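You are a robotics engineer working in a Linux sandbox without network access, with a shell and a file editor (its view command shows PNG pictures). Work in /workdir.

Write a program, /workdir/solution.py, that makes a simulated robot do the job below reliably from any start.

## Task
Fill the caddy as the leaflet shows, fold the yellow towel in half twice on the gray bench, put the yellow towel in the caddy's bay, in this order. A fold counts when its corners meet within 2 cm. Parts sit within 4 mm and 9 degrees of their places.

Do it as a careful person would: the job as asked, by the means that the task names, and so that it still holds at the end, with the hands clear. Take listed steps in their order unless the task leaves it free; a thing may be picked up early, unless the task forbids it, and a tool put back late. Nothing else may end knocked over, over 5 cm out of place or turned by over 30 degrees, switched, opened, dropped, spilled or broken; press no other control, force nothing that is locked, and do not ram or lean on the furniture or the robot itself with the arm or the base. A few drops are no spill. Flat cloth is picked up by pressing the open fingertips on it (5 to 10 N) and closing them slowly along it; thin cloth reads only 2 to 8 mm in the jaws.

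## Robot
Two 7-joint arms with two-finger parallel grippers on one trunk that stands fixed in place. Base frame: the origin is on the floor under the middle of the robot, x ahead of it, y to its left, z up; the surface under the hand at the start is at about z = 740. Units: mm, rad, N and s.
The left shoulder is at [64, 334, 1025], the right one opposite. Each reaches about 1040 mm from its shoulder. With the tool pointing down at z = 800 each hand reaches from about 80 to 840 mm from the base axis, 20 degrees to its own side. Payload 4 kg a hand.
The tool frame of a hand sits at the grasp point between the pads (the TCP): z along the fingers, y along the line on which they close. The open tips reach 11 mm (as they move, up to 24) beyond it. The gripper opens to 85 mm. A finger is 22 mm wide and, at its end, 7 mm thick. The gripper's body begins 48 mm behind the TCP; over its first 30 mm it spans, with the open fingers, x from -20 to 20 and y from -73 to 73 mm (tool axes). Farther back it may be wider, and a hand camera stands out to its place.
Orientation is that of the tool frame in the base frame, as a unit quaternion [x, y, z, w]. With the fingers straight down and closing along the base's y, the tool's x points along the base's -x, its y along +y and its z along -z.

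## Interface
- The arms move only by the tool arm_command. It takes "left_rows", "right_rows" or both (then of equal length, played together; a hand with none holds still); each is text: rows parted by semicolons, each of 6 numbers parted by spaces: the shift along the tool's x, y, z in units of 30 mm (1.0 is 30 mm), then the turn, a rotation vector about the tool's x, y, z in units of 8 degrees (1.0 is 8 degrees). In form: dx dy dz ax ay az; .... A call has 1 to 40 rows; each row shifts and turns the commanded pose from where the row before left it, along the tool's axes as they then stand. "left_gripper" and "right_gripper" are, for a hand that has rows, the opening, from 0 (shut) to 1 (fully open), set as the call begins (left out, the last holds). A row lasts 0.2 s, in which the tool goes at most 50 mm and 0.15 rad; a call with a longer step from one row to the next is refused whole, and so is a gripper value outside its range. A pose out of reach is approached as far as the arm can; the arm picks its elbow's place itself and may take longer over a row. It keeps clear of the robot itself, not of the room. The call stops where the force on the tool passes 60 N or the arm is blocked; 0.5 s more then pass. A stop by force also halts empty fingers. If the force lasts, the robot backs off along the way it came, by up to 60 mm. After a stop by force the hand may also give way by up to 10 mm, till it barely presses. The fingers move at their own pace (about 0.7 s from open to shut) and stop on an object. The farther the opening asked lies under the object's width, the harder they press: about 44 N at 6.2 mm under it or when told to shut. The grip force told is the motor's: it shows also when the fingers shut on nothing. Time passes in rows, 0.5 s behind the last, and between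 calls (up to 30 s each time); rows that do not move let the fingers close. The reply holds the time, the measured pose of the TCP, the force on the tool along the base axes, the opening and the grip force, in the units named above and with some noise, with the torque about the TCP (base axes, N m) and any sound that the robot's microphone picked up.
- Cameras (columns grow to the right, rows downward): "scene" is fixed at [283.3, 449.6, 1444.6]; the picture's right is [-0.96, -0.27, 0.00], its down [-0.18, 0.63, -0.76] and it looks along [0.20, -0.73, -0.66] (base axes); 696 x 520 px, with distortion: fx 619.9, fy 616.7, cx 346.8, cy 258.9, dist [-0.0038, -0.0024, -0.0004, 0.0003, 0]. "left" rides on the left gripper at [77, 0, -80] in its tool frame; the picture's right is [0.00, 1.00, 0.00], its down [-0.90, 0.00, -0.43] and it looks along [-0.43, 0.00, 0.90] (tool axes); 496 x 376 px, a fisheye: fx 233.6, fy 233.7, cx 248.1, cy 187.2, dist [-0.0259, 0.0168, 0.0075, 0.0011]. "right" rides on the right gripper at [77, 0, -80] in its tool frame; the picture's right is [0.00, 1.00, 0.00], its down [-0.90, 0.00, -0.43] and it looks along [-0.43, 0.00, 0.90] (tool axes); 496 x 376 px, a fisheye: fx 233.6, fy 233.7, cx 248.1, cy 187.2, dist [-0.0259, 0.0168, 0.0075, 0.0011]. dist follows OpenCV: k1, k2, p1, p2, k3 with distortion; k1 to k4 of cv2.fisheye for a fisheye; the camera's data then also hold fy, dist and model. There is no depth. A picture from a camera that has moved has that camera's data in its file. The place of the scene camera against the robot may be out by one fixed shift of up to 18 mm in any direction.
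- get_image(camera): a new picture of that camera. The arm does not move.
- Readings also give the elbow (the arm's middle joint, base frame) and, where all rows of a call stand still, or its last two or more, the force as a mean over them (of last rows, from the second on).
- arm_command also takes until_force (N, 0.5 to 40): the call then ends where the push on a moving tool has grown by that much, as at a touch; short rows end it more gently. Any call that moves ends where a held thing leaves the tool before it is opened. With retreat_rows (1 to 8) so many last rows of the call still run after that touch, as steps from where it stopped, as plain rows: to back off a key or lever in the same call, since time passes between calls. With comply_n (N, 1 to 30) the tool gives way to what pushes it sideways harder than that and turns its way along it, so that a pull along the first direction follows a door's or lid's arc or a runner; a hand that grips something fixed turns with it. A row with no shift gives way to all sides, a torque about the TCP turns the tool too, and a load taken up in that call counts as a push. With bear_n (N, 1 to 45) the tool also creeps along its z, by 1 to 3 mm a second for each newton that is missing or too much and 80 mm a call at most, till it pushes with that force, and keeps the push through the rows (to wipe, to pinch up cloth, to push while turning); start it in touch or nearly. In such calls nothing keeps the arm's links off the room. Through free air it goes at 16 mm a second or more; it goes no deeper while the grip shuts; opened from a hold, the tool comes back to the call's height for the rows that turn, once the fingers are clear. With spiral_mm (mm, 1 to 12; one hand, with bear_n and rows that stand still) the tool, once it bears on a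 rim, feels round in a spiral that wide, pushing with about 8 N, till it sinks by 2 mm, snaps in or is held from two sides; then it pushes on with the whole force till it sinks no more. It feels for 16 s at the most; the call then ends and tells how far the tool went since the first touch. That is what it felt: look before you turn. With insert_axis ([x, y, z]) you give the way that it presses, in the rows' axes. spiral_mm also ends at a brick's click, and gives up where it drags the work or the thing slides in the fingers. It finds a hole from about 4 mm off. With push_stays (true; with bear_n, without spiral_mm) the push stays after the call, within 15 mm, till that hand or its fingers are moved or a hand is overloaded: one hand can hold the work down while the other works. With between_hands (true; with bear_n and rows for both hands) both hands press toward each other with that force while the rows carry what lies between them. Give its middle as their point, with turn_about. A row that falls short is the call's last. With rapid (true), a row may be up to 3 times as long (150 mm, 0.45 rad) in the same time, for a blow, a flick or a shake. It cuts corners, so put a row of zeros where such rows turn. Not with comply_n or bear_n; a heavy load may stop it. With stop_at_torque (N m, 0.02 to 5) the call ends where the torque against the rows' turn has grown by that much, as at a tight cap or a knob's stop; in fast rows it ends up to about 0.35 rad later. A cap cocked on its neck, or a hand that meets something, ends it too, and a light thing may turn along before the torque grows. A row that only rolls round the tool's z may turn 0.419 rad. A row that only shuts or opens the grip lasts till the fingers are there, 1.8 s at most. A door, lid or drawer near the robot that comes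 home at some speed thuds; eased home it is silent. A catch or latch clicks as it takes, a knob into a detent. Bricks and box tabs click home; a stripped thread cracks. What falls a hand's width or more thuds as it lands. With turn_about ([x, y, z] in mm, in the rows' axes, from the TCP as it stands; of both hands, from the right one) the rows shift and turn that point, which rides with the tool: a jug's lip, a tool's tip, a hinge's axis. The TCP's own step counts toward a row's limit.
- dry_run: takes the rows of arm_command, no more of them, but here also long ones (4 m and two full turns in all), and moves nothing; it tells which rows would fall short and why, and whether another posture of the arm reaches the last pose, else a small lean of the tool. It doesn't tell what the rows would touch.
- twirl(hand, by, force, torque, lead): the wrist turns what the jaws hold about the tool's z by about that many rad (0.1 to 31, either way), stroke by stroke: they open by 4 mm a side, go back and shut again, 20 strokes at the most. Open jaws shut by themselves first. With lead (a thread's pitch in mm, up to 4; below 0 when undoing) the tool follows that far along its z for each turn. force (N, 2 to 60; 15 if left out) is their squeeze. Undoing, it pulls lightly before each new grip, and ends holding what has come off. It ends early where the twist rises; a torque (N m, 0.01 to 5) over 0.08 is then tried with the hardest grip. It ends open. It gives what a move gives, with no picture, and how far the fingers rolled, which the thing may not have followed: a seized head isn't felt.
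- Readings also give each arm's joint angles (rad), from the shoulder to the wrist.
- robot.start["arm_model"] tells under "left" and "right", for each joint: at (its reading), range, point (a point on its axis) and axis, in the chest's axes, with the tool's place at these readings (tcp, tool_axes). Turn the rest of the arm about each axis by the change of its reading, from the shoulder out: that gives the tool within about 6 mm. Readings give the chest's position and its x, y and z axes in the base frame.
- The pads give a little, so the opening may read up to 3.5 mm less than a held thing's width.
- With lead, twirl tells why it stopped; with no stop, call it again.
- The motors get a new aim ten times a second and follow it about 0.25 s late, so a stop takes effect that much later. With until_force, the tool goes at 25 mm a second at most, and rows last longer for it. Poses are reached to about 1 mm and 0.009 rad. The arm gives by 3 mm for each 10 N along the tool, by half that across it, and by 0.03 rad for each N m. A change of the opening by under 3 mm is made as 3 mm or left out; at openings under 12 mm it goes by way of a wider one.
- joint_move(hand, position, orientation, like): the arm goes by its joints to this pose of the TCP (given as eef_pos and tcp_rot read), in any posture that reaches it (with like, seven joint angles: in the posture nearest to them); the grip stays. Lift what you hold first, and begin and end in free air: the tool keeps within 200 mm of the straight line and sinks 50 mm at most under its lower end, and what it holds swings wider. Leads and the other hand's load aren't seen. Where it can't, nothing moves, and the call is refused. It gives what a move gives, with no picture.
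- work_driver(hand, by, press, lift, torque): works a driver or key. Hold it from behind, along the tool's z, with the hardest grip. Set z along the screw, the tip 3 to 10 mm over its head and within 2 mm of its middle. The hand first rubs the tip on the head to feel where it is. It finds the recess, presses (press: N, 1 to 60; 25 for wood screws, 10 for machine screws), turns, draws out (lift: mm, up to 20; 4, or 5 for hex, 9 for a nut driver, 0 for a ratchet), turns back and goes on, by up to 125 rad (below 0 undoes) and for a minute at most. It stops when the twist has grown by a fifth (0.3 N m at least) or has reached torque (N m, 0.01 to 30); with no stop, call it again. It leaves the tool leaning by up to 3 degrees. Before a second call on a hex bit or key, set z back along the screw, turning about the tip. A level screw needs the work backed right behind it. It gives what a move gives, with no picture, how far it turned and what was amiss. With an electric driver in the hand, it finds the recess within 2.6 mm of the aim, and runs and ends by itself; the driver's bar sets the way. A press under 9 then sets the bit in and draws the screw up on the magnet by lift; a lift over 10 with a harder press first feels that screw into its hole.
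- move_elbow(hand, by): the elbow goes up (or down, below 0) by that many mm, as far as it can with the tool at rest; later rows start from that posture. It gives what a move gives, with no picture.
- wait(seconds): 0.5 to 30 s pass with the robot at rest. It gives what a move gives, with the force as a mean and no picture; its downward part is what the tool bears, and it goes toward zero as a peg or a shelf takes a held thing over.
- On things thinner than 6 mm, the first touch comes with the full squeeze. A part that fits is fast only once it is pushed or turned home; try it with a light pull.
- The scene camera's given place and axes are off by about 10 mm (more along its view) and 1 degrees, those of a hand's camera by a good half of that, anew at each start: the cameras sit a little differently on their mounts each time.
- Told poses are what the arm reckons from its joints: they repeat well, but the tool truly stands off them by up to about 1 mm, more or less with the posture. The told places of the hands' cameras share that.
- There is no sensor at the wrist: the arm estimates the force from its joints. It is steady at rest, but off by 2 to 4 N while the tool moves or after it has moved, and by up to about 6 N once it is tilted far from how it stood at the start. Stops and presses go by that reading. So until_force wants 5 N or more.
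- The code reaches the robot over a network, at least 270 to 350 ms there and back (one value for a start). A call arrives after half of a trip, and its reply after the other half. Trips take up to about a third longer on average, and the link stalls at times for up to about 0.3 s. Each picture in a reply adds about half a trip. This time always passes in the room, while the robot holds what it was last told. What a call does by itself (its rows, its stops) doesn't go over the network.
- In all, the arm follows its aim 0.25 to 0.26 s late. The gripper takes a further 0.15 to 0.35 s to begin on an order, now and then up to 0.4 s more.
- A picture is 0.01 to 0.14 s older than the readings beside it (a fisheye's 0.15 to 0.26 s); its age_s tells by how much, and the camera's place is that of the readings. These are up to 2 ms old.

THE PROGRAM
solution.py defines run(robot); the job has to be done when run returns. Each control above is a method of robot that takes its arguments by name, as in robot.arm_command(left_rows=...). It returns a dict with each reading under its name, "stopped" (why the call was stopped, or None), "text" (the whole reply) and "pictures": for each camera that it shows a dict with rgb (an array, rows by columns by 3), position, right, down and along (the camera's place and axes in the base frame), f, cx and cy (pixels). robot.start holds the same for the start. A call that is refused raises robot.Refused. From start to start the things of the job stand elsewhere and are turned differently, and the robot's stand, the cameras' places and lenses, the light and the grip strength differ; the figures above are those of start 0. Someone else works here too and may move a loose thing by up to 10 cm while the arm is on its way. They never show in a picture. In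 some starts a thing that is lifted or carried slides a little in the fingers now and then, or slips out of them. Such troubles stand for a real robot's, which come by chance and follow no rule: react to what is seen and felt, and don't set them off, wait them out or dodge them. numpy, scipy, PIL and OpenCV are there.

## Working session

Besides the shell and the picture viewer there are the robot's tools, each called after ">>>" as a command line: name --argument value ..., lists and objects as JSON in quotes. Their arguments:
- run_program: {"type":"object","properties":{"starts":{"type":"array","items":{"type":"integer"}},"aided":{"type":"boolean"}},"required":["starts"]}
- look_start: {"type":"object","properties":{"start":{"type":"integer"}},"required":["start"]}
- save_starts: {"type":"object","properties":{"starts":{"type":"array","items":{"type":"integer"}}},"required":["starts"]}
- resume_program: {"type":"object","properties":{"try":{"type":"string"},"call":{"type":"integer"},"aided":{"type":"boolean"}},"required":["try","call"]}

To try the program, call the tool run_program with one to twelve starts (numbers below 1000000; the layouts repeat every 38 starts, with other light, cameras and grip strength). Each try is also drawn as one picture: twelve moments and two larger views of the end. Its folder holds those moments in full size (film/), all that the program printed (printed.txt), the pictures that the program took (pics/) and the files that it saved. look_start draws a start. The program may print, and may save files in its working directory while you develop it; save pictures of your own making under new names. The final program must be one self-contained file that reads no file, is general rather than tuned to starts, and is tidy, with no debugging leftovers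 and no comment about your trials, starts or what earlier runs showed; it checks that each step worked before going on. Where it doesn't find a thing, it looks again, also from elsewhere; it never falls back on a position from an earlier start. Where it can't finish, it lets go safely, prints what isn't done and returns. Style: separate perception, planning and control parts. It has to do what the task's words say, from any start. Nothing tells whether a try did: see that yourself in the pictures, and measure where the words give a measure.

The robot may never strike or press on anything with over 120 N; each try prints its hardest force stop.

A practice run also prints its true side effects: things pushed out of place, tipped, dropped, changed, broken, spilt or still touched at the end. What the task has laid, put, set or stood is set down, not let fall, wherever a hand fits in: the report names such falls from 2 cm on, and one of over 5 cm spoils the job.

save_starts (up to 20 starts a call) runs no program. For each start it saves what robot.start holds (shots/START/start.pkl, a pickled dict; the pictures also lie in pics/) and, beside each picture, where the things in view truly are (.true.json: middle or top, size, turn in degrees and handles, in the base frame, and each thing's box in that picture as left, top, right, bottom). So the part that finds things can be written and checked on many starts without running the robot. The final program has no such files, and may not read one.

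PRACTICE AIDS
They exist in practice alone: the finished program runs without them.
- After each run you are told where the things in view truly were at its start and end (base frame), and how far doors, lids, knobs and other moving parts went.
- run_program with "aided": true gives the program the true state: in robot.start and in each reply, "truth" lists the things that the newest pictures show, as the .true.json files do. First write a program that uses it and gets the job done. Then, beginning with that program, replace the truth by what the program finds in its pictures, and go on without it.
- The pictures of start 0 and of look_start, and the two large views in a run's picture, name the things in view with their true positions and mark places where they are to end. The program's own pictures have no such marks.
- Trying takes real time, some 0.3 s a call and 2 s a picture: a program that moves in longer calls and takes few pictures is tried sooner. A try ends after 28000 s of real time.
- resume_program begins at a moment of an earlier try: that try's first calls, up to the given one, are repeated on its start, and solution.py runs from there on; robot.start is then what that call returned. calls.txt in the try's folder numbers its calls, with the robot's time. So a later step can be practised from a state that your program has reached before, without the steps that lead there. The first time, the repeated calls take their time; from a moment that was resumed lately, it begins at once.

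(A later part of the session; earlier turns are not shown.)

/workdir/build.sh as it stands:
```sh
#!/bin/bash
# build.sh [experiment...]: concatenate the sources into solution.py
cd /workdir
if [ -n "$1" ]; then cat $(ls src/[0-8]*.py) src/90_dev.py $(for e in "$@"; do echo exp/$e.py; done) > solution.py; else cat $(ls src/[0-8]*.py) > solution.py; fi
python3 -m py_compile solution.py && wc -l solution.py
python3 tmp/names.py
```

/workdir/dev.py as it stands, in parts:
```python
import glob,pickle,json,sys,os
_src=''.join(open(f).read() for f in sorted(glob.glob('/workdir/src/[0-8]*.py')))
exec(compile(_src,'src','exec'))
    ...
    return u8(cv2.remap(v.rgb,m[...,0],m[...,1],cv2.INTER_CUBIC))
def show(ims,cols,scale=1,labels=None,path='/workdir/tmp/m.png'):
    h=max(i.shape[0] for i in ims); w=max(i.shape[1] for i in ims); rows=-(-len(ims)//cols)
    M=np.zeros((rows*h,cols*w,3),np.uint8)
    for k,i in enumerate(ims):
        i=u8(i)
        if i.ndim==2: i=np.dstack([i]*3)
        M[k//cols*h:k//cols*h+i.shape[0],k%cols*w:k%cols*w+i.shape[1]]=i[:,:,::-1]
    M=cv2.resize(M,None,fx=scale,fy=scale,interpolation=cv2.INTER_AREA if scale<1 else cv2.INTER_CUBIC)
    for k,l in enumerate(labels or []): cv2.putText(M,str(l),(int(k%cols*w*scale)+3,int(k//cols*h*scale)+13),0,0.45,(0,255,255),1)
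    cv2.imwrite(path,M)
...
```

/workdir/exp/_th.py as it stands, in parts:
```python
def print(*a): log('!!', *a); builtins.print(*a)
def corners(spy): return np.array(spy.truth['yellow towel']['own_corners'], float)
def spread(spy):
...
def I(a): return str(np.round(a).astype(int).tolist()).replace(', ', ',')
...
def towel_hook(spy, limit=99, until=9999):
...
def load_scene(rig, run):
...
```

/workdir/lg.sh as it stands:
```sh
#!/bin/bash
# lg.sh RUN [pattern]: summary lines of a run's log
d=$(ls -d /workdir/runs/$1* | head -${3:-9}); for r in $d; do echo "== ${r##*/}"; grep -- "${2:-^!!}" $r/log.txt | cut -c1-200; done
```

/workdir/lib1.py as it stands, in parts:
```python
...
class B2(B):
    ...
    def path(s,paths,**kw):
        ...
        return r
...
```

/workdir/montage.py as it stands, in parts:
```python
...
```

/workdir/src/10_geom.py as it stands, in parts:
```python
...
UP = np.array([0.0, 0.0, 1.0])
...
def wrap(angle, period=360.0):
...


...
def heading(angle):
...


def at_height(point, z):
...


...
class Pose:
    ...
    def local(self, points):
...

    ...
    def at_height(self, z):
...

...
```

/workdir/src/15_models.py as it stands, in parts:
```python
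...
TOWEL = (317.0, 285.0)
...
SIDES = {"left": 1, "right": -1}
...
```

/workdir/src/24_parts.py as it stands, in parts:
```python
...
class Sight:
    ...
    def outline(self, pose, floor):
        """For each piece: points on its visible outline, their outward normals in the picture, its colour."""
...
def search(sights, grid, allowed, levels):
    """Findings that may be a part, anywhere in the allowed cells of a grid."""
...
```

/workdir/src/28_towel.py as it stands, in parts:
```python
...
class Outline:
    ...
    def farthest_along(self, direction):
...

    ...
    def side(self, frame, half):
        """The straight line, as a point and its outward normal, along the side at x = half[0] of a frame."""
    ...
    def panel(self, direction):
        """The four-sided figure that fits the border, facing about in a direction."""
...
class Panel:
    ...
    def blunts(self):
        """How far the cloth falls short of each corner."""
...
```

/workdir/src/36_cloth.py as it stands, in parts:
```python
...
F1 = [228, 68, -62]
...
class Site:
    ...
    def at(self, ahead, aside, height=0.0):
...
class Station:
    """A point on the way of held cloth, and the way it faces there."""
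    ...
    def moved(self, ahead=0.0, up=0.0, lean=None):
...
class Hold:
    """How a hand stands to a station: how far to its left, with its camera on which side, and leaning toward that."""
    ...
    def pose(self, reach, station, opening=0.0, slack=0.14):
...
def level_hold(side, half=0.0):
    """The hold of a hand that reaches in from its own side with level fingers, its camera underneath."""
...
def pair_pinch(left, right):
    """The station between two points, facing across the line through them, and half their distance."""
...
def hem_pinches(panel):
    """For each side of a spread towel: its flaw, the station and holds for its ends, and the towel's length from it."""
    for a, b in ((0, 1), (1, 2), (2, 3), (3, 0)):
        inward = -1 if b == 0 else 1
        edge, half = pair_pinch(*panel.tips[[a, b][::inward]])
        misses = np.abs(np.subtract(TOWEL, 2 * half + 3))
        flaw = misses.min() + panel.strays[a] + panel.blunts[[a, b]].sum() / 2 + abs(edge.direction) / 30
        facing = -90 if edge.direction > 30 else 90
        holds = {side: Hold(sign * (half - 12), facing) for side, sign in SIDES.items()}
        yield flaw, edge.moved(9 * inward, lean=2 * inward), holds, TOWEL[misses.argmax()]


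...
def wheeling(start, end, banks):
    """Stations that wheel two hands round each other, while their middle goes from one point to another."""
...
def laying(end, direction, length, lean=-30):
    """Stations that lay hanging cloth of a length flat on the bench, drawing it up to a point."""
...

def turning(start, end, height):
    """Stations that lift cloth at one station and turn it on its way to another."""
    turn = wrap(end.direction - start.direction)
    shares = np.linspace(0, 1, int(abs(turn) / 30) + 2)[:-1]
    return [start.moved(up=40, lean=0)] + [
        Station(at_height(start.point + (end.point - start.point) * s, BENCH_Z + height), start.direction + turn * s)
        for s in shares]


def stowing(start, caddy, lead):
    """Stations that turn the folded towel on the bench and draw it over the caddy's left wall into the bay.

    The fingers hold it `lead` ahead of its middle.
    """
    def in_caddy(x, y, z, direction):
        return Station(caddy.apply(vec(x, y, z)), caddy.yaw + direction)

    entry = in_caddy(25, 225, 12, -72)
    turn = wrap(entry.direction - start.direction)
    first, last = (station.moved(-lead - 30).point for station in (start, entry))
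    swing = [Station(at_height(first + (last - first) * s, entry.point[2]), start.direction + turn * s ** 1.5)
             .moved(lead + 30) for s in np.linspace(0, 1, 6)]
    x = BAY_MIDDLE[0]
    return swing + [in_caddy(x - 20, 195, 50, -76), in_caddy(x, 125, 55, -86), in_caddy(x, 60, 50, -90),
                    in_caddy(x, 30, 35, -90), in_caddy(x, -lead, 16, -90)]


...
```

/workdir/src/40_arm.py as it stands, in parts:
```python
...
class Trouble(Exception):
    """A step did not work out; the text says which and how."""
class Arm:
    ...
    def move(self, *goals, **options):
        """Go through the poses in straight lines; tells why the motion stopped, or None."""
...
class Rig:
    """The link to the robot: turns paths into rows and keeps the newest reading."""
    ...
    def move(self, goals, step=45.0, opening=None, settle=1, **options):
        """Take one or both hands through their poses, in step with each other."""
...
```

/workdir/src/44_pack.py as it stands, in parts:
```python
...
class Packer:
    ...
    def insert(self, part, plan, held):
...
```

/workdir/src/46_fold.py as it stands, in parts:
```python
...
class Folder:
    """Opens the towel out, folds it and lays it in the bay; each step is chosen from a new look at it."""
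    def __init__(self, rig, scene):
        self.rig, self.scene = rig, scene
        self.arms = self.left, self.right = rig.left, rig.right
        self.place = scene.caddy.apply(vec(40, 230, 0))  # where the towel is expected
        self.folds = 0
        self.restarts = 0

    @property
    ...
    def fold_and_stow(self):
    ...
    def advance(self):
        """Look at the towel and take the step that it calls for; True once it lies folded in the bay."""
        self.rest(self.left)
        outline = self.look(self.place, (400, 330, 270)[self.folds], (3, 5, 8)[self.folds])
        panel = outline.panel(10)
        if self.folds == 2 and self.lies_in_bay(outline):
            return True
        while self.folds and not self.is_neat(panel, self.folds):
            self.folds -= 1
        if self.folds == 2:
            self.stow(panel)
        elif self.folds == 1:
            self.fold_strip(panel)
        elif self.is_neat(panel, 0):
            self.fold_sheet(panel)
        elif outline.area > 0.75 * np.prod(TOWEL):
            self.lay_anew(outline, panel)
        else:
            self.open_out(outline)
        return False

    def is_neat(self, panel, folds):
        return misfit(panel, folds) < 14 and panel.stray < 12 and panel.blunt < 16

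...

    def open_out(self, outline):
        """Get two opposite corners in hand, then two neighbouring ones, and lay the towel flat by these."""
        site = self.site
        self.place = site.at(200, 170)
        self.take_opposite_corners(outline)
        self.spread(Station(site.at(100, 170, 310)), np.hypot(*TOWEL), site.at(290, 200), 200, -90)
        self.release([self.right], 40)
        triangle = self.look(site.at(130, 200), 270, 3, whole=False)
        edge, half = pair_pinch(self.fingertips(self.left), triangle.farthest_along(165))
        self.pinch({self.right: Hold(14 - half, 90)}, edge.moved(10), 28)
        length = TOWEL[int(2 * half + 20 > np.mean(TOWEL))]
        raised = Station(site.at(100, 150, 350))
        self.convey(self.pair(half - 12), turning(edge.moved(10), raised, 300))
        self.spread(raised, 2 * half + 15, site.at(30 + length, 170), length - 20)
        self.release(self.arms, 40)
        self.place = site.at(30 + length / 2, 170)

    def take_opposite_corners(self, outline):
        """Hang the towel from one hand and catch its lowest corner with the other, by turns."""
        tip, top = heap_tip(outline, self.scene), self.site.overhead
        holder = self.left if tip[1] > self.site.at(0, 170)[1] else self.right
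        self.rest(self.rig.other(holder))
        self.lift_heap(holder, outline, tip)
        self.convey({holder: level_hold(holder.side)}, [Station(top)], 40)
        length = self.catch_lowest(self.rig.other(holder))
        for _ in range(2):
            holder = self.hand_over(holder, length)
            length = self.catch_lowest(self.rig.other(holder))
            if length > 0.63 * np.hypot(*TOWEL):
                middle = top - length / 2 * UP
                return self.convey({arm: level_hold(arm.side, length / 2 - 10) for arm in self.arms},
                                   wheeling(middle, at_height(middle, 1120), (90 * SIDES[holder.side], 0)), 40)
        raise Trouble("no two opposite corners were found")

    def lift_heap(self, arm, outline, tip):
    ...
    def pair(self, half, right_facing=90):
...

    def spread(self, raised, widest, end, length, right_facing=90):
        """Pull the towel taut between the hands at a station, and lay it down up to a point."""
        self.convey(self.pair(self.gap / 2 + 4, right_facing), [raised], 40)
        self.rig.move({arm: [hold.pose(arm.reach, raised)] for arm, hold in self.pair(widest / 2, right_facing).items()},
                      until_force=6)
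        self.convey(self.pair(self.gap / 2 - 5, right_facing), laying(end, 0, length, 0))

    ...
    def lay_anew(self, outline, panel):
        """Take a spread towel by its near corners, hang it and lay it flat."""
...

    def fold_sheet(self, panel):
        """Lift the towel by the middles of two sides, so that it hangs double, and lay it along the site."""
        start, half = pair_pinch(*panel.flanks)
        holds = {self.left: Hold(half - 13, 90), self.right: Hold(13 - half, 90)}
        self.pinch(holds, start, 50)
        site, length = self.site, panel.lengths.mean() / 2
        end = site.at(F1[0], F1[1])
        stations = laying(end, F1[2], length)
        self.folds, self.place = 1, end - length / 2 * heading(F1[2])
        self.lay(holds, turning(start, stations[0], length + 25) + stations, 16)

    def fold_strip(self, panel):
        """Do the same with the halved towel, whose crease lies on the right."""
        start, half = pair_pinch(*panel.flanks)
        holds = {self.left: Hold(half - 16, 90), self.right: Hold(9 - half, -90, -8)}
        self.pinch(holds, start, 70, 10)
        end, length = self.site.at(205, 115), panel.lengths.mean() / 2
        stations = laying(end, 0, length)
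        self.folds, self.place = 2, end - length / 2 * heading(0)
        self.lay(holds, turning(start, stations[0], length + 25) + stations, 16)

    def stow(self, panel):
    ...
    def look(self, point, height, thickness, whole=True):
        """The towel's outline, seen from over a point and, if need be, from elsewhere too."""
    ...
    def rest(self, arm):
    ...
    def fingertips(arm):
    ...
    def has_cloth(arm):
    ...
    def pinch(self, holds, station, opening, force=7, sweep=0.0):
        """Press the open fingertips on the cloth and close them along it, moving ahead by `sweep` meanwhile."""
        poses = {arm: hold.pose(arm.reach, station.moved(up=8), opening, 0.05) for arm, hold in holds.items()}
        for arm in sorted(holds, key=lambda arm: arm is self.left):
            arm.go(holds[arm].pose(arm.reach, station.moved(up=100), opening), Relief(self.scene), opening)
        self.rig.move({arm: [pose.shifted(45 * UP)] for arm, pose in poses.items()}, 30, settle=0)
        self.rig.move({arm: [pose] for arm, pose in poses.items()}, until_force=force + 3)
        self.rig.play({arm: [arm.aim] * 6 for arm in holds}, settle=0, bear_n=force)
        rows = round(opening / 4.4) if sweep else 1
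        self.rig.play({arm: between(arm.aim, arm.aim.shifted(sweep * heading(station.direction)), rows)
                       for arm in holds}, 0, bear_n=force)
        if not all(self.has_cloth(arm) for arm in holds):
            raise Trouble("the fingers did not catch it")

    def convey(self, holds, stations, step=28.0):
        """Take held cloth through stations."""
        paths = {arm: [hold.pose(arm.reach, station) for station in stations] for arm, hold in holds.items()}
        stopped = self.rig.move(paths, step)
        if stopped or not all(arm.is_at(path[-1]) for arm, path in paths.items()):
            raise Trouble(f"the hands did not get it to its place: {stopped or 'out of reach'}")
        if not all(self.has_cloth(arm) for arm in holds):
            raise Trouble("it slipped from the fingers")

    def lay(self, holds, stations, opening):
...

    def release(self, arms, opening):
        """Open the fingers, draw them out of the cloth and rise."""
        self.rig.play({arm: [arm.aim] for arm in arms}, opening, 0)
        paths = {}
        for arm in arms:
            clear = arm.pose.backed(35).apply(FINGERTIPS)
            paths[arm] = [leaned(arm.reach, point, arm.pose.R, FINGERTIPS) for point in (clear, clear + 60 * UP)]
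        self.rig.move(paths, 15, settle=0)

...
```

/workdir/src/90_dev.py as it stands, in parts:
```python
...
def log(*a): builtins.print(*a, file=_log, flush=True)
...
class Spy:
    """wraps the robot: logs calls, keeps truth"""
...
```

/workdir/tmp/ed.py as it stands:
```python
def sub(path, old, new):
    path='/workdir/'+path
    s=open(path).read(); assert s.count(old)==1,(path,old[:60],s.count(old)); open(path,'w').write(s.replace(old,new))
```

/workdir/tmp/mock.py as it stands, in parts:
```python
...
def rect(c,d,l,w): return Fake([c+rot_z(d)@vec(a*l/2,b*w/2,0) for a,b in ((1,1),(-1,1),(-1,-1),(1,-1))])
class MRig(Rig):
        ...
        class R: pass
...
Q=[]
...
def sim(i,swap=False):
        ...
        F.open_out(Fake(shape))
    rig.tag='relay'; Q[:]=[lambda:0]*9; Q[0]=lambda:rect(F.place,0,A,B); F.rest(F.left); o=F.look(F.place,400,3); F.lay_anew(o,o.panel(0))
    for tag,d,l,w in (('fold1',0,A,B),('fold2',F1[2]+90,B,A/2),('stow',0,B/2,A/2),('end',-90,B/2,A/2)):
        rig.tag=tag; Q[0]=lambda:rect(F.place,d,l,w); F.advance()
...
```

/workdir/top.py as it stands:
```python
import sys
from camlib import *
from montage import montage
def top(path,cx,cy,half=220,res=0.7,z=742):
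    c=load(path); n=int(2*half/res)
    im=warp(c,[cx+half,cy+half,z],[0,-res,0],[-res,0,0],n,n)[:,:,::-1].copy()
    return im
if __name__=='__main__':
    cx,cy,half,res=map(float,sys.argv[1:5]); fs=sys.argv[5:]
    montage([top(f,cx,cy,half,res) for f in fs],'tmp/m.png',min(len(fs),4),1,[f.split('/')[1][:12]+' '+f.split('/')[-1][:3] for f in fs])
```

```bash
cd /workdir; cat > tmp/e1.py <<'EOF'
import sys; sys.path.insert(0,'/workdir/tmp')
from ed import sub
F='src/46_fold.py'; C='src/36_cloth.py'
sub(F,'''        self.restarts = 0
''','''        self.layings = 0  # how often it has been laid anew since it was opened out
''')
sub(F,'''        elif outline.area > 0.75 * np.prod(TOWEL):
            self.lay_anew(outline, panel)
''','''        elif outline.area > 0.68 * np.prod(TOWEL) and self.layings < 3:
            self.lay_anew(panel)
''')
sub(F,'panel.stray < 12 and panel.blunt < 16','panel.strays.max() < 12 and panel.blunts.max() < 16')
s=open('/workdir/'+F).read()
a=s.index('    def open_out'); b=s.index('    def take_opposite_corners')
s=s[:a]+'''    def open_out(self, outline):
        """Get two opposite corners in hand, then two neighbouring ones, and lay the towel flat by these."""
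        site = self.site
        self.place, self.layings = site.at(200, 170), 0
        holds = self.pair(min(self.take_opposite_corners(outline) + 60, 372) / 2, -90)
        self.convey(holds, [Station(site.at(100, 170, 310))] + laying(site.at(290, 200), 0, 200, 0))
        self.release([self.right], 40)
        triangle = self.look(site.at(130, 200), 270, 3, whole=False)
        edge, half = pair_pinch(self.fingertips(self.left), triangle.farthest_along(165))
        self.pinch({self.right: Hold(14 - half, 90)}, edge.moved(9, lean=2), 28)
        self.lay_flat(self.pair(half - 7), edge, TOWEL[1] - 10)

'''+s[b:]
a=s.index('    def spread'); b=s.index('    def fold_sheet')
s=s[:a]+'''    def lay_anew(self, panel):
        """Take a spread towel by the ends of its best side, hang it and lay it flat."""
        def cost(option):
            flaw, station, holds, _ = option
            poses = [holds[arm.side].pose(arm.reach, station) for arm in self.arms]
            return flaw + 1.5 * max(np.degrees(np.arccos(-pose.R[2, 2])) for pose in poses)

        _, station, holds, length = min(hem_pinches(panel), key=cost)
        holds = {arm: holds[arm.side] for arm in self.arms}
        self.layings += 1
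        self.pinch(holds, station, 28)
        self.lay_flat(holds, station, length - 10)

    def lay_flat(self, holds, start, length):
        """Lay the towel, which hangs so long from the hands, in the near right corner of the site."""
        end = self.site.at(30 + length, 22 + holds[self.left].aside)
        self.place = end - length / 2 * heading(0)
        self.lay_down(holds, start, laying(end, 0, length, 0), 28)

'''+s[b:]
open('/workdir/'+F,'w').write(s)
sub(F,'''            if length > 0.63 * np.hypot(*TOWEL):
                middle = top - length / 2 * UP
                return self.convey({arm: level_hold(arm.side, length / 2 - 10) for arm in self.arms},
                                   wheeling(middle, at_height(middle, 1120), (90 * SIDES[holder.side], 0)), 40)
''','''            if length > 0.63 * np.hypot(*TOWEL):
                middle = top - length / 2 * UP
                self.convey({arm: level_hold(arm.side, length / 2 - 10) for arm in self.arms},
                            wheeling(middle, at_height(middle, 1120), (90 * SIDES[holder.side], 0)), 40)
                return length
''')
sub(F,'''"""Hang the towel from one hand and catch its lowest corner with the other, by turns."""''','''"""Hang the towel from one hand and catch its lowest corner with the other, by turns; tells the last length."""''')
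sub(F,'''        stations = laying(end, F1[2], length)
        self.folds, self.place = 1, end - length / 2 * heading(F1[2])
        self.lay(holds, turning(start, stations[0], length + 25) + stations, 16)
''','''        self.folds, self.place = 1, end - length / 2 * heading(F1[2])
        self.lay_down(holds, start, laying(end, F1[2], length), 16)
''')
sub(F,'''        stations = laying(end, 0, length)
        self.folds, self.place = 2, end - length / 2 * heading(0)
        self.lay(holds, turning(start, stations[0], length + 25) + stations, 16)
''','''        self.folds, self.place = 2, end - length / 2 * heading(0)
        self.lay_down(holds, start, laying(end, 0, length), 16)
''')
sub(F,'''        if not all(self.has_cloth(arm) for arm in holds):
            raise Trouble("the fingers did not catch it")
''','''        if not all(self.has_cloth(arm) for arm in holds):
            self.release([arm for arm in self.arms if arm in holds or self.has_cloth(arm)], opening)
            raise Trouble("the fingers did not catch it")
''')
sub(F,'''    def convey(self, holds, stations, step=28.0):''','''    def convey(self, holds, stations, step=28.0, settle=1):''')
sub(F,'''self.rig.move(paths, step)
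        if stopped''','''self.rig.move(paths, step, settle=settle)
        if stopped''')
sub(F,'''    def release(self, arms, opening):''','''    def lay_down(self, holds, start, stations, opening):
        """Lift the cloth clear of the bench, let it hang still over the first of the stations, and lay it."""
        raised = stations[0].moved(up=20)
        self.convey(holds, turning(start, raised), 35, 5)
        self.lay(holds, stations, opening)

    def release(self, arms, opening):''')
s=open('/workdir/'+C).read()
a=s.index('def turning'); b=s.index('def stowing')
s=s[:a]+'''def turning(start, end):
    """Stations that lift cloth at one station and turn it, at the height of another, on its way there."""
    turn = wrap(end.direction - start.direction)
    shares = np.linspace(0, 1, int(abs(turn) / 30) + 2)[:-1]
    first = at_height(start.point, end.point[2])
    return [start.moved(up=40, lean=0),
            *(Station(first + (end.point - first) * s, start.direction + turn * s) for s in shares), end]


'''+s[b:]
open('/workdir/'+C,'w').write(s)
sub(C,'panel.blunts[[a, b]].sum() / 2 + abs(edge.direction) / 30','panel.blunts[[a, b]].sum() / 3 + abs(edge.direction) / 30')
EOF
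python3 tmp/e1.py; ./build.sh _th tw; cat dev.py | head -30
python3 - <<'EOF'
import re
s=open('/workdir/tmp/mock.py').read()
s=s.replace("    rig.tag='relay'; Q[:]=[lambda:0]*9; Q[0]=lambda:rect(F.place,0,A,B); F.rest(F.left); o=F.look(F.place,400,3); F.lay_anew(o,o.panel(0))\n",
"""    H=dev.hem_pinches
    for k in range(4):
        dev.hem_pinches=lambda p: [list(H(p))[k]]
        rig.tag='relay'+'LNRF'[k]; Q[:]=[lambda:0]*9; Q[0]=lambda:rect(F.place,0,A,B); F.rest(F.left); o=F.look(F.place,400,3); F.lay_anew(o.panel(0))
    dev.hem_pinches=H
""")
open('/workdir/tmp/mock.py','w').write(s)
EOF
python3 tmp/mock.py 3,21,8,13,20,29
```

```text
2635 solution.py
import glob,pickle,json,sys,os
_src=''.join(open(f).read() for f in sorted(glob.glob('/workdir/src/[0-8]*.py')))
exec(compile(_src,'src','exec'))
np.set_printoptions(precision=1,suppress=True,linewidth=170)
def loadpic(path):
    d=json.load(open(path[:-4]+'.json')); d['rgb']=cv2.imread(path)[:,:,::-1].copy(); return d
def pics(run,cam=''):
    fs=sorted(glob.glob(f'/workdir/runs/{run}/pics/*{cam}.png'),key=lambda x:int(x.split('/')[-1].split('_')[0]))
    return [f for f in fs if not f.split('/')[-1].startswith('000')]
def views(run,cam='',mount=np.zeros(6)):
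    out=[]
    rs=[r for r in recs(run) if cam in r['camera']]
    for f,r in zip(pics(run,cam)[-len(rs):],rs):
        h=r['camera']; g=r['reading']; v=View(loadpic(f),mount,Pose(g[h+'_eef_pos'],Rotation.from_quat(g[h+'_tcp_rot']).as_matrix()),g[h+'_width']); v.truth={t['name']:t for t in r['truth'] or []}; v.n=r['n']; v.side=h; out.append(v)
    return out
def u8(a): return np.clip(a,0,255).astype(np.uint8)
def recs(run): return pickle.load(open(f'/workdir/runs/{run}/rec.pkl','rb'))
def truth0(i):
    T={}
    for c in ('scene','left','right'):
        for t in json.load(open(f'/workdir/shots/{i%38}/pics/000_{c}.true.json'))['things']: T[t['name']]=t
    return T
def plane(v,P,x0,x1,y0,y1,res,z=0):
    X,Y=np.meshgrid(np.arange(x1,x0,-res),np.arange(y1,y0,-res),indexing='ij')
    m=v.project(P.apply(np.stack([X,Y,0*X+z],-1))).astype(np.float32)
    return u8(cv2.remap(v.rgb,m[...,0],m[...,1],cv2.INTER_CUBIC))
def show(ims,cols,scale=1,labels=None,path='/workdir/tmp/m.png'):
    h=max(i.shape[0] for i in ims); w=max(i.shape[1] for i in ims); rows=-(-len(ims)//cols)
    M=np.zeros((rows*h,cols*w,3),np.uint8)
    for k,i in enumerate(ims):
[228, 68, -62]
  CLEAR relayL convey 6 25 [ 643.   394.6 1006.1] [ 0.  0. -1.] [ 379.2  384.5 1003.5] [ 0.1  0.4 -0.9]
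3 [345.  83.] fetch 0.14/189/0 openR 0.04/65/2 openL 0.04/65/2 relayL 0.06/1/13 relayN 0.17/145/2 relayR 0.03/55/2 relayF 0.03/137/3 fold1 0.15/40/0 fold2 0.15/43/8 stow 0.19/108/0 end 0.94/534/0 [30, 94, 97, 34, 30, 35, 37, 29, 33, 34, 4]
21 [395.  68.] fetch 0.15/185/0 openR 0.06/77/4 openL 0.06/77/4 relayL 0.04/24/14 relayN 0.14/145/2 relayR 0.04/53/9 relayF 0.04/140/10 fold1 0.15/36/0 fold2 0.14/43/9 stow 0.06/102/0 end 0.76/529/0 
  CLEAR relayL go 6 9 [670.8 265.9 882.5] [ 0. -0. -1.] [432.  242.4 863.7] [ 0. -0. -1.]
  CLEAR relayR go 10 12 [432.  -51.8 863.7] [ 0.  0. -1.] [693.  -51.8 863.7] [ 0.  0. -1.]
8 [395. -70.] fetch 0.15/183/0 openR 0.18/101/2 openL 0.18/101/2 relayL 0.14/-11/2 relayN 0.23/142/2 relayR 0.14/7/2 relayF 0.07/126/2 fold1 0.18/84/0 fold2 0.15/40/8 stow 0.26/99/0 end 0.51/550/0 
  CLEAR relayL go 8 9 [578.  337.1 863.7] [ 0. -0. -1.] [317.  334.7 863.7] [ 0.   0.1 -1. ]
13 [280.  25.] fetch 0.14/164/0 openR 0.13/80/2 openL 0.13/80/2 relayL 0.13/-11/2 relayN 0.07/143/2 relayR 0.16/66/2 relayF 0.15/125/2 fold1 0.14/66/0 fold2 0.17/40/8 stow 0.27/93/0 end 0.82/532/0 
  CLEAR relayL convey 4 23 [578.  241.6 938.8] [ 0.  0. -1.] [317.  240.5 938.7] [ 0.  0. -1.]
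20 [280. -70.] fetch 0.15/180/0 openR 0.18/106/2 openL 0.18/106/2 relayL 0.18/-25/2 relayN 0.13/143/2 relayR 0.16/25/2 relayF 0.30/125/2 fold1 0.17/111/0 fold2 0.23/40/8 stow 0.43/93/0 end 0.77/550/0 
  CLEAR relayL convey 4 23 [643.  202.2 938.8] [ 0.  0. -1.] [381.4 201.7 938.7] [ 0.  0. -1.]
  CLEAR relayR convey 4 23 [382.  -90.3 938.8] [ 0.  0. -1.] [641.9 -90.3 938.7] [ 0.  0. -1.]
29 [ 345. -109.] fetch 0.16/176/0 openR 0.22/116/2 openL 0.22/116/2 relayL 0.15/-28/2 relayN 0.36/143/2 relayR 0.15/-6/2 relayF 0.14/125/2 fold1 0.15/107/0 fold2 0.14/40/8 stow 0.32/98/0 end 0.88/550/0 
```

```bash
cd /workdir; cat > tmp/e1.py <<'EOF'
import sys; sys.path.insert(0,'/workdir/tmp')
from ed import sub
C='src/36_cloth.py'
sub(C,'''"""For each side of a spread towel: its flaw, the station and holds for its ends, and the towel's length from it."""
    for a, b in ((0, 1), (1, 2), (2, 3), (3, 0)):''','''"""The ways to take a spread towel by its near, right or far side.

    Tells for each the side's flaw, the station and holds for its ends, and the towel's length from it.
    """
    for a, b in ((1, 2), (2, 3), (3, 0)):''')
EOF
python3 tmp/e1.py; sed -i "s/for k in range(4):/for k in range(3):/; s/'LNRF'/'NRF'/" tmp/mock.py
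cat > exp/tr.py <<'EOF'
def run(robot):
    spy = Spy(robot); rig = Rig(spy); towel_hook(spy, STEPS, spy.last['time'] + 300)
    try:
        scene = load_scene(rig, FROM); folder = Folder(rig, scene); folder.place = folder.site.at(170, 170); folder.folds = FOLDS
        folder.fold_and_stow(); print('DONE', spread(spy), I(scene.caddy.local(corners(spy))))
    except (Trouble, Enough) as t: print('FAILED', t)
EOF
cat > rs.sh <<'EOF'
#!/bin/bash
# rs.sh FROM STEPS FOLDS [exp]: build a resume experiment
cd /workdir; echo "FROM, STEPS, FOLDS = '$1', $2, $3" > exp/_par.py; ./build.sh _th _par ${4:-tr}
EOF
chmod +x rs.sh; ./rs.sh 038_start8 5 0; sed -n 78,84p runs/038_start8/calls.txt | cut -c1-150; grep -n '^!!' runs/038_start8/log.txt | cut -c1-220
```

```text
2638 solution.py
78 189.2 s arm_command
79 192.1 s arm_command
80 194.5 s arm_command
81 194.9 s get_image
82 197.4 s arm_command
83 200.1 s arm_command
84 201.4 s arm_command
22:!!   look#20 area 0.24 cut 0 C [[258,30,1],[224,113,17],[349,18,28],[352,-55,1]]
23:!! STEP open_out #20 t46.0
29:!!   pinch r w3.6 at[245,98] corner 12
38:!!   tip [-36,25,-354] true [-42,33,-374]
41:!!   caught l w1.1 L357 corner3 [18,0,-12] z [1151,1405,1138,1025]
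51:!!   tip [-9,-48,-303] true [3,-61,-323]
54:!!   caught r w2.1 L305 corner1 [21,0,10] z [1186,1071,1170,1380]
59:!!   spread 416 of 426
64:!!   look#54 area 0.43 cut 75 C [[165,226,1],[293,46,1],[135,207,1],[290,425,49]]
70:!!   pinch r w1.5 at[157,217] corner 13
75:!!   spread 245 of 264
81:!!   look#68 area 0.82 cut 0 C [[165,381,6],[57,106,1],[316,39,24],[347,311,5]]
82:!! STEP lay_anew #68 t161.7
89:!!   pinch l w3.6 at[173,365] corner 14 r w2.1 at[74,117] corner 4
97:!!   panel#81 f0 [610,60] 6 L [313.9 289.9] W [290.  295.1] stray 5 blunt 5 C [[158,146,1],[140,-131,12],[-143,-146,8],[-159,147,2]] [278,284,293,317]
98:!! STEP lay_anew #81 t194.5
105:!! towel: the fingers did not catch it
114:!!   look#95 area 0.54 cut 0 C [[357,283,1],[268,16,12],[297,149,38],[59,248,19]]
115:!! STEP open_out #95 t226.2
122:!!   pinch l w3.6 at[84,242] corner 9
131:!!   tip [-24,-48,-325] true [-15,-48,-338]
134:!!   caught r w2.1 L326 corner1 [18,-11,0] z [1144,1055,1186,1391]
144:!!   tip [-2,65,-291] true [-4,55,-312]
147:!!   caught l w2.5 L295 corner3 [9,0,20] z [1182,1380,1227,1095]
152:!!   spread 411 of 426
157:!!   look#130 area 0.58 cut 74 C [[127,212,2],[350,25,1],[210,216,1],[290,417,15]]
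163:!!   pinch r w0.8 at[146,218] corner 13
168:!!   spread 257 of 268
174:!!   look#144 area 0.83 cut 0 C [[331,30,3],[100,66,14],[166,367,1],[341,284,20]]
175:!! FAILED 
```

>>> resume_program --try "038_start8" --call 81 --aided true

```text
start 8: the program ran to its end; ended at 385 s after 72 calls; force stops 0; side effects: none; picture: runs/039_start8/film.png
truly, at the start (base frame, mm): green caddy middle [664.0, -323.0, 755.0], turned -96.0 degrees; bamboo rib middle [702.0, -582.0, 776.0], turned -95.0 degrees; blue rib middle [745.0, -586.0, 776.0], turned -95.0 degrees; red rib middle [659.0, -579.0, 776.0], turned -95.0 degrees; slip jar middle [617.0, -509.0, 774.0], turned -156.0 degrees; texture roller middle [545.0, -725.0, 773.0], turned 30.0 degrees; round stamp middle [440.0, -435.0, 766.0], turned -101.0 degrees; square stamp middle [445.0, -612.0, 775.0], turned -180.0 degrees; slip brush middle [473.0, -524.0, 819.0], turned -95.0 degrees; yellow towel middle [696.0, -34.0, 759.0], its own corners [[652.0, -42.0, 741.0], [618.0, 41.0, 757.0], [743.0, -54.0, 768.0], [746.0, -127.0, 741.0]], 24% lying open; gray bench top [785.0, -270.0, 740.0], turned -90.0 degrees; caddy's bay top [719.0, -329.0, 746.0], turned -96.0 degrees; drying board middle [604.0, -574.0, 754.0], turned -95.0 degrees
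truly, at the end (base frame, mm): green caddy middle [664.0, -323.0, 755.0], turned -96.0 degrees; bamboo rib middle [702.0, -582.0, 776.0], turned -95.0 degrees; blue rib middle [745.0, -586.0, 776.0], turned -95.0 degrees; red rib middle [659.0, -579.0, 776.0], turned -95.0 degrees; slip jar middle [617.0, -509.0, 774.0], turned -156.0 degrees; texture roller middle [545.0, -725.0, 773.0], turned 30.0 degrees; round stamp middle [440.0, -435.0, 766.0], turned -101.0 degrees; square stamp middle [445.0, -612.0, 775.0], turned -180.0 degrees; slip brush middle [473.0, -524.0, 819.0], turned -95.0 degrees; yellow towel middle [527.0, 179.0, 745.0], its own corners [[725.0, 214.0, 766.0], [477.0, 210.0, 742.0], [379.0, 164.0, 702.0], [444.0, 198.0, 751.0]], 49% lying open; gray bench top [785.0, -270.0, 740.0], turned -90.0 degrees; caddy's bay top [719.0, -329.0, 746.0], turned -96.0 degrees
towel: the hands did not get it to its place: stopped in row 3 (left hand): the held thing left the tool; the commanded pose is now the measured one
towel: the hands did not get it to its place: stopped in row 5 (left hand): the held thing left the tool; the commanded pose is now the measured one
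towel: the hands did not get it to its place: stopped in row 3 (right hand): the held thing left the tool; the commanded pose is now the measured one
FAILED
```

```bash
cd /workdir; ./lg.sh 039
```

```text
== 039_start8
!!   panel#2 f0 [609,60] 6 L [313.9 289.9] W [290.4 295. ] stray [3,2,4,3] blunt [3,3,2,6] C [[158,146,1],[141,-131,12],[-143,-146,8],[-159,147,2]] [278,284,293,317]
!! STEP lay_anew #2 t196.5
!!   pinch l w1.5 at[57,247] corner 7 r w2.1 at[98,-15] corner 14
!!   panel#15 f0 [599,83] 3 L [312.9 312. ] W [289.9 293.1] stray [8,9,11,12] blunt [10,1,12,2] C [[-156,150,1],[-143,-130,1],[153,-149,3],[144,130,13]] [279,281,297,301]
!! STEP lay_anew #15 t230.0
!!   pinch l w2.5 at[53,280] corner 17 r w1.1 at[75,20] corner 3
!!   look#28 area 0.48 cut 0 C [[352,297,25],[105,289,2],[8,211,1],[73,274,14]]
!! STEP open_out #28 t267.3
!!   pinch l w3.6 at[14,223] corner 13
!! towel: the hands did not get it to its place: stopped in row 3 (left hand): the held thing left the tool; the commanded pose is now the measured one
!!   look#43 area 0.48 cut 0 C [[346,293,26],[98,288,2],[15,207,1],[65,274,13]]
!! STEP open_out #43 t307.6
!!   pinch l w7.2 at[16,215] corner 8
!! towel: the hands did not get it to its place: stopped in row 5 (left hand): the held thing left the tool; the commanded pose is now the measured one
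!! STEP fetch #56 t344.6
!!   look#58 area 0.46 cut 0 C [[335,292,24],[86,281,2],[-21,241,-36],[54,268,12]]
!!   pinch r w2.1 at[15,205] corner 58
!! towel: the hands did not get it to its place: stopped in row 3 (right hand): the held thing left the tool; the commanded pose is now the measured one
!!   look#72 area 0.47 cut 0 C [[331,286,26],[83,282,2],[-15,236,-38],[50,270,11]]
!! FAILED 
```

```bash
cd /workdir; python3 tmp/top.py 4 039_start8:2,15,28,43; sed -n 1,60p runs/039_start8/log.txt | cut -c1-250
```

```text
  #1 arm_c t196.5 r2 r[ 552.8   36.7 1048.2] F[ 0.4  0.7 -1.1] w85.1/0 q[-0.5  0.9  0.2  1.4  0.7] {'right_gripper': 1.0} 
#2 img right
!!   panel#2 f0 [609,60] 6 L [313.9 289.9] W [290.4 295. ] stray [3,2,4,3] blunt [3,3,2,6] C [[158,146,1],[141,-131,12],[-143,-146,8],[-159,147,2]] [278,284,293,317]
!! STEP lay_anew #2 t196.5
  #3 arm_c t199.5 r7 r[488.7 -88.  863.2] F[-0.4  1.3 -0.8] w27.6/0 q[-0.5  1.6  0.4  0.9  0.9] {'right_gripper': 0.33} 
  #4 arm_c t202.2 r9 l[446.5 176.1 863.4] F[ 0.  -0.3 -0.3] w27.6/0 q[ 0.1  1.9 -0.1  0.7 -2. ] {'left_gripper': 0.33} 
  #5 arm_c t203.4 r11 l[446.9 176.2 816.8] F[-1.3  0.7 -0.4] w27.6/0 q[ 0.1  2.  -0.1  0.6 -2. ] r[489.5 -88.  816.1] F[-1.   1.6 -1.1] w27.6/0 q[-0.4  1.7  0.4  0.8  0.8]  
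  #6 arm_c t206.3 r14 l[447.2 175.9 771.3] F[-0.1 -1.1 -0.9] w27.6/0 q[ 0.1  2.  -0.1  0.5 -2. ] r[489.4 -88.3 771.1] F[-0.4  0.5 -1. ] w27.6/0 q[-0.4  1.7  0.5  0.7  0.8] {'until_force': 10} 
  #7 arm_c t208.3 r19 l[448.2 176.4 764.4] F[-0.2  2.4  6.6] w27.9/1 q[ 0.1  2.  -0.1  0.4 -2. ] r[490.4 -88.2 764.5] F[-1.2  1.9  6.2] w27.9/0 q[-0.4  1.7  0.5  0.7  0.8] {'bear_n': 7} 
  #8 arm_c t210.2 r25 l[449.7 174.5 765.6] F[ 0.5 -0.4  6.1] w1.5/26 q[ 0.1  2.  -0.1  0.4 -2. ] r[491.  -87.2 765.7] F[-0.4  1.4  7.2] w2.1/27 q[-0.4  1.7  0.5  0.7  0.8] {'bear_n': 7, 'left_gripper': 0.0, 'right_gripper': 0.0} 
!!   pinch l w1.5 at[57,247] corner 7 r w2.1 at[98,-15] corner 14
  #9 arm_c t215.3 r43 l[ 329.8  216.5 1104.2] F[-0.8  0.3  0.5] w1.5/27 q[ 0.1  1.7  0.   1.5 -2. ] r[ 329.9  -50.2 1104.1] F[ 1.1  1.9 -1.8] w2.1/27 q[-0.6  1.5  0.1  1.5  0.6]  
  #10 arm_c t220.7 r60 l[732.2 215.4 777.3] F[-2.1  0.8 -1.3] w1.5/27 q[ 0.2  0.8 -0.2  1.2 -1.6] r[729.3 -50.2 775. ] F[-0.9  1.4 -2.1] w2.1/26 q[-0.4  0.5  0.4  1.4  1.1]  
  #11 arm_c t222.4 r65 l[732.  215.3 775.9] F[-1.6  1.  -0.6] w27.6/0 q[ 0.2  0.8 -0.2  1.2 -1.6] r[729.1 -50.2 774.8] F[-0.6  1.4 -2.2] w27.9/0 q[-0.4  0.5  0.4  1.4  1.1] {'left_gripper': 0.33, 'right_gripper': 0.33} 
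  #12 arm_c t224.6 r69 l[732.4 214.4 871.1] F[-1.2 -0.2 -0.5] w27.6/0 q[ 0.2  0.7 -0.2  1.4 -1.7] r[725.8 -50.3 867.1] F[ 0.8 -1.3 -2.7] w27.9/0 q[-0.4  0.5  0.4  1.4  1.1]  
  #13 arm_c t227.5 r72 l[ 515.3  428.  1014.8] F[-2.5 -1.5  0.4] w27.6/0 q[ 0.1  1.5 -0.1  1.3 -0.8]  
  #14 arm_c t230.0 r74 r[ 566.8   21.9 1047.4] F[-0.9  0.1 -2.2] w85.1/0 q[-0.5  0.9  0.2  1.5  0.7] {'right_gripper': 1.0} 
#15 img right
!!   panel#15 f0 [599,83] 3 L [312.9 312. ] W [289.9 293.1] stray [8,9,11,12] blunt [10,1,12,2] C [[-156,150,1],[-143,-130,1],[153,-149,3],[144,130,13]] [279,281,297,301]
!! STEP lay_anew #15 t230.0
  #16 arm_c t232.9 r79 r[466.8 -53.4 863.8] F[-0.3  0.7 -0.5] w27.9/0 q[-0.5  1.6  0.4  0.9  0.7] {'right_gripper': 0.33} 
  #17 arm_c t235.4 r82 l[445.  208.3 863.8] F[ 0.1  1.1 -0.4] w27.6/0 q[ 0.2  2.  -0.1  0.7 -1.9] {'left_gripper': 0.33} 
  #18 arm_c t236.8 r83 l[444.8 208.6 816.6] F[-1.5 -0.9 -0.6] w27.6/0 q[ 0.1  2.  -0.1  0.6 -1.8] r[466.7 -53.3 816.6] F[ 0.9  2.6 -0.8] w27.9/0 q[-0.4  1.7  0.4  0.8  0.7]  
  #19 arm_c t239.6 r87 l[445.2 208.2 772. ] F[-1.2  1.   1.5] w27.6/0 q[ 0.1  2.  -0.1  0.4 -1.8] r[466.5 -52.8 771.6] F[-0.1  1.9  0. ] w27.9/0 q[-0.4  1.7  0.5  0.7  0.6] {'until_force': 10} 
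  #20 arm_c t241.8 r91 l[445.9 208.1 764.7] F[-2.1  1.2  7.6] w27.9/0 q[ 0.1  2.  -0.1  0.4 -1.8] r[467.8 -52.5 765.5] F[-2.5 -0.1  7.6] w28.3/1 q[-0.4  1.7  0.5  0.7  0.6] {'bear_n': 7} 
  #21 arm_c t247.9 r111 l[446.4 208.1 765.5] F[-0.9  0.5  8.1] w2.5/28 q[ 0.1  2.  -0.2  0.4 -1.8] r[467.9 -52.2 765.8] F[-2.   1.3  7. ] w1.1/1 q[-0.4  1.7  0.5  0.7  0.6] {'bear_n': 7, 'left_gripper': 0.0, 'right_gripper': 0.0} 
!!   pinch l w2.5 at[53,280] corner 17 r w1.1 at[75,20] corner 3
  #22 arm_c t252.7 r128 l[ 329.5  212.9 1105.3] F[ 0.9  0.2 -0.4] w2.5/27 q[ 0.1  1.7  0.   1.5 -2. ] r[ 327.2  -50.4 1103. ] F[-0.3  1.8 -1.6] w0.8/0 q[-0.6  1.5  0.1  1.5  0.6]  
  #23 arm_c t258.0 r148 l[730.6 213.  773.2] F[-1.5  2.7  0.8] w2.5/27 q[ 0.2  0.8 -0.2  1.2 -1.7] r[730.8 -49.4 777.4] F[-2.   1.4 -1.3] w0.4/0 q[-0.4  0.5  0.4  1.3  1.1]  
  #24 arm_c t259.6 r153 l[730.4 212.9 773.2] F[-0.7  1.   1.1] w28.3/0 q[ 0.2  0.8 -0.2  1.2 -1.7] r[730.6 -49.5 777.1] F[-1.6  0.8 -0.7] w27.6/0 q[-0.4  0.5  0.4  1.3  1.1] {'left_gripper': 0.33, 'right_gripper': 0.33} 
  #25 arm_c t262.0 r157 l[730.8 212.9 866.4] F[-0.2  0.7 -0.2] w28.3/0 q[ 0.2  0.7 -0.2  1.4 -1.7] r[727.9 -49.1 871.7] F[-1.5  1.3 -2.3] w27.6/0 q[-0.4  0.5  0.4  1.4  1.1]  
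  #26 arm_c t264.9 r161 l[ 514.7  428.1 1013. ] F[-0.8  1.3 -0.3] w28.3/0 q[ 0.1  1.5 -0.   1.3 -0.8]  
  #27 arm_c t267.3 r163 r[ 566.8   20.9 1048.3] F[ 0.3  0.4 -1.6] w84.7/0 q[-0.5  0.9  0.2  1.5  0.7] {'right_gripper': 1.0} 
#28 img right
!!   look#28 area 0.48 cut 0 C [[352,297,25],[105,289,2],[8,211,1],[73,274,14]]
!! STEP open_out #28 t267.3
  #29 arm_c t271.9 r170 r[ 493.2 -301.1 1063.6] F[-1.1  2.9 -1.6] w84.7/0 q[-0.1  1.4  0.   1.4 -0.4]  
  #30 arm_c t276.2 r175 l[406.8 151.4 862.9] F[-1.7  0.6  0.1] w32.5/0 q[-0.4  2.   0.3  0.8  0.3] {'left_gripper': 0.38} 
  #31 arm_c t277.4 r177 l[407.4 151.7 816.1] F[0.8 0.9 0.7] w32.5/0 q[-0.4  2.   0.3  0.6  0.2]  
  #32 arm_c t280.3 r181 l[406.8 152.1 771.2] F[ 0.1  1.1 -1. ] w32.5/0 q[-0.3  2.   0.4  0.5  0.2] {'until_force': 10} 
  #33 arm_c t282.3 r189 l[407.2 152.  765.6] F[-2.6  0.1  7.7] w32.5/0 q[-0.3  2.   0.4  0.5  0.2] {'bear_n': 7} 
  #34 arm_c t288.4 r210 l[407.8 151.3 766.9] F[-1.  -0.9  7. ] w3.6/3 q[-0.3  2.   0.4  0.5  0.2] {'bear_n': 7, 'left_gripper': 0.0} 
!!   pinch l w3.6 at[14,223] corner 13
  #35 arm_c t289.7 r214 l[407.4 151.9 860.4] F[-2.5 -0.1  1.2] w0.0/22 q[-0.4  2.   0.3  0.7  0.3]  stopped in row 3 (left hand): the held thing left the tool; the commanded p
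!! towel: the hands did not get it to its place: stopped in row 3 (left hand): the held thing left the tool; the commanded pose is now the measured one
  #36 arm_c t291.6 r216 l[407.6 151.8 860.5] F[-2.2 -0.5  1. ] w60.4/0 q[-0.4  2.   0.3  0.8  0.3] {'left_gripper': 0.71} 
  #37 arm_c t293.8 r219 l[407.5 152.2 955.2] F[-0.6  2.2 -2.1] w60.4/0 q[-0.5  1.8  0.2  1.   0.4]  
  #38 arm_c t298.1 r224 l[ 514.   428.4 1013.9] F[-1.2 -1.1  0.9] w60.4/0 q[ 0.1  1.5 -0.   1.3 -0.8]  
  #39 arm_c t299.8 r226 r[ 493.3 -301.1 1063.5] F[-1.1 -0.3 -1.6] w60.8/0 q[-0.1  1.4  0.   1.4 -0.4] {'right_gripper': 0.71} 
  #40 arm_c t302.0 r228 r[ 492.9 -301.8 1158.3] F[-0.1  1.2 -2.4] w60.8/0 q[-0.1  1.2  0.   1.7 -0.4]  
  #41 arm_c t303.7 r230 r[ 493.5 -301.9 1064.6] F[ 0.   0.7 -1.7] w60.8/0 q[-0.1  1.4  0.   1.4 -0.4]  
  #42 arm_c t307.6 r234 r[ 583.2   37.7 1046.9] F[-1.3 -0.7 -2. ] w85.1/0 q[-0.5  0.7  0.2  1.5  0.7] {'right_gripper': 1.0} 
#43 img right
!!   look#43 area 0.48 cut 0 C [[346,293,26],[98,288,2],[15,207,1],[65,274,13]]
!! STEP open_out #43 t307.6
  #44 arm_c t312.1 r240 r[ 494.  -301.6 1064.1] F[-0.2  2.2 -0.9] w85.1/0 q[-0.   1.4  0.   1.4 -0.4]  
  #45 arm_c t316.6 r245 l[409.6 144.4 863.4] F[-1.4 -0.2  0.5] w32.5/0 q[-0.5  1.9  0.3  0.8  0.3] {'left_gripper': 0.38} 
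  #46 arm_c t317.9 r246 l[408.9 144.8 816.2] F[-1.2 -0.2  0.2] w32.5/0 q[-0.4  2.   0.4  0.6  0.2]  
  #47 arm_c t320.7 r250 l[408.9 144.9 771.6] F[-0.9  0.4 -1.7] w32.5/0 q[-0.3  2.   0.4  0.5  0.2] {'until_force': 10} 
  #48 arm_c t322.8 r257 l[409.6 144.7 765.6] F[-1.4  0.9  7.1] w32.9/1 q[-0.3  2.   0.4  0.5  0.2] {'bear_n': 7} 
```

View /workdir/tmp/m.png

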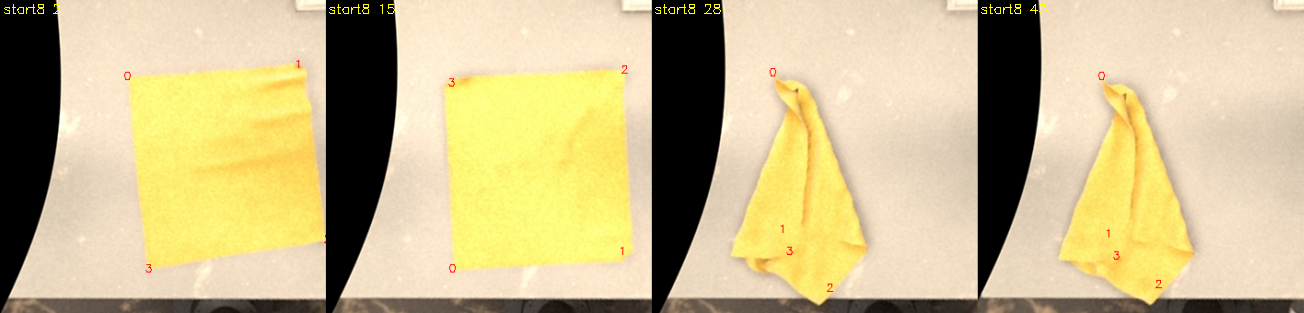

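```bash
cd /workdir; ls exp; cat > tmp/grip.py <<'EOF'
import glob,re,sys
for f in sorted(glob.glob('/workdir/runs/0[2-9][0-9]_*/log.txt')):
    if f.split('/')[-2]<sys.argv[1]: continue
    L=[l for l in open(f) if l.startswith('  #')]
    out=[]
    for i,l in enumerate(L):
        if '_gripper\': 0.0' in l and i>0 and i+1<len(L):
            t=lambda s: float(re.search(r' t([\d.]+)',s).group(1))
            for h in 'lr':
                g=lambda s: re.search(rf' {h}\[[^\]]*\] F\[[^\]]*\] w([\d.]+)/(\d+)',s)
                if g(l):
                    prev=[g(x) for x in L[:i] if g(x)]; nxt=[(g(x),x) for x in L[i+1:i+3] if g(x)]
                    out.append(f"{'b' if 'bear' in l else 'a'}{float(prev[-1].group(1)) if prev else 0:.0f}:{t(l)-t(L[i-1]):.0f}s {g(l).group(1)}/{g(l).group(2)}>"+(f"{nxt[0][0].group(1)}/{nxt[0][0].group(2)}" if nxt else ''))
    if out: print(f.split('/')[-2],' | '.join(out))
EOF
python3 tmp/grip.py 030
```

```text
_par.py
_th.py
_tw.py
data1.py
fill.py
prof.py
steps.py
t1.py
t10.py
t11.py
t2.py
t3.py
t4.py
t5.py
t6.py
t7.py
t8.py
t9.py
tr.py
tw.py
037_start20 b40:2s 2.4/40>2.4/39 | a85:6s 2.8/7>2.8/7 | a85:2s 1.6/40>1.6/40
037_start21 b40:2s 4.9/40>4.5/40 | a85:3s 2.8/40>2.8/40 | a85:6s 7.3/4>2.8/34
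037_start7 b41:6s 6.8/14>6.8/14 | a7:1s 6.8/14>6.8/14 | a7:1s 6.8/14>3.6/42 | a85:3s 1.5/41>1.5/42 | a85:6s 2.5/6>2.5/6
037_start8 b41:2s 2.9/27>2.5/27 | a85:4s 1.5/26>1.5/26 | a85:6s 2.9/7>2.9/7 | a85:6s 2.5/7>2.5/7 | a85:3s 2.5/26>2.5/27 | b29:6s 1.1/8>1.1/8 | a1:1s 1.1/8>1.1/8 | a1:1s 1.1/8>0.0/0
038_start20 b32:2s 2.4/39>2.0/40 | a85:2s 2.0/40>2.0/40 | a85:6s 2.4/9>2.4/8 | b28:2s 2.0/40>2.0/40 | b32:2s 2.0/40>2.0/40 | a85:3s 1.6/40>1.6/40 | a85:6s 2.4/12>2.4/13 | b28:2s 2.0/40>2.0/40 | b28:6s 2.0/40>1.6/40 | b28:6s 2.4/17>2.4/17 | b28:2s 3.2/40>3.2/40 | b28:2s 1.6/40>1.6/40
038_start21 b32:2s 2.4/40>2.4/40 | a85:6s 2.8/6>2.8/7 | a85:6s 2.4/6>2.4/6 | a85:6s 2.4/7>2.4/7 | b28:2s 0.0/28>59.8/0 | b32:2s 2.4/40>2.4/40 | a85:3s 1.8/40>1.8/40 | a85:3s 2.1/40>2.1/40 | b28:2s 1.8/30>1.8/30 | b28:6s 5.6/4>0.0/30 | b28:6s 3.5/12>2.1/6
038_start7 b33:6s 4.8/6>2.5/42 | a85:3s 2.5/25>2.5/25 | a85:6s 2.1/9>2.1/9 | b29:2s 2.1/42>2.1/42 | b28:2s 2.1/36>0.8/32 | b28:2s 1.5/42>1.5/41 | b28:6s 0.0/34>60.4/0 | b29:6s 2.5/12> | b33:2s 1.5/42>1.5/42 | a85:2s 1.5/42>1.5/42 | a85:3s 2.5/38>2.5/37 | b28:2s 2.1/42>1.5/42
038_start8 b33:2s 3.6/27>3.2/27 | a85:3s 1.1/27>1.1/27 | a85:4s 2.1/27>2.1/27 | b28:2s 1.5/27>1.5/27 | b29:2s 3.6/27>1.5/27 | b28:2s 2.1/27>2.1/26 | b28:2s 0.0/22>60.0/0 | b28:2s 2.1/26> | b32:3s 3.6/26>3.2/27 | a85:3s 2.1/27>2.1/27 | a85:3s 2.5/20>2.5/20 | b29:2s 0.8/27>0.8/26
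039_start8 b28:2s 1.5/26>1.5/27 | b28:2s 2.1/27>2.1/27 | b28:6s 2.5/28>2.5/27 | b28:6s 1.1/1>0.8/0 | b32:6s 3.6/3>0.0/22 | b33:6s 7.2/8>0.0/21 | b33:6s 2.1/2>0.8/0
```

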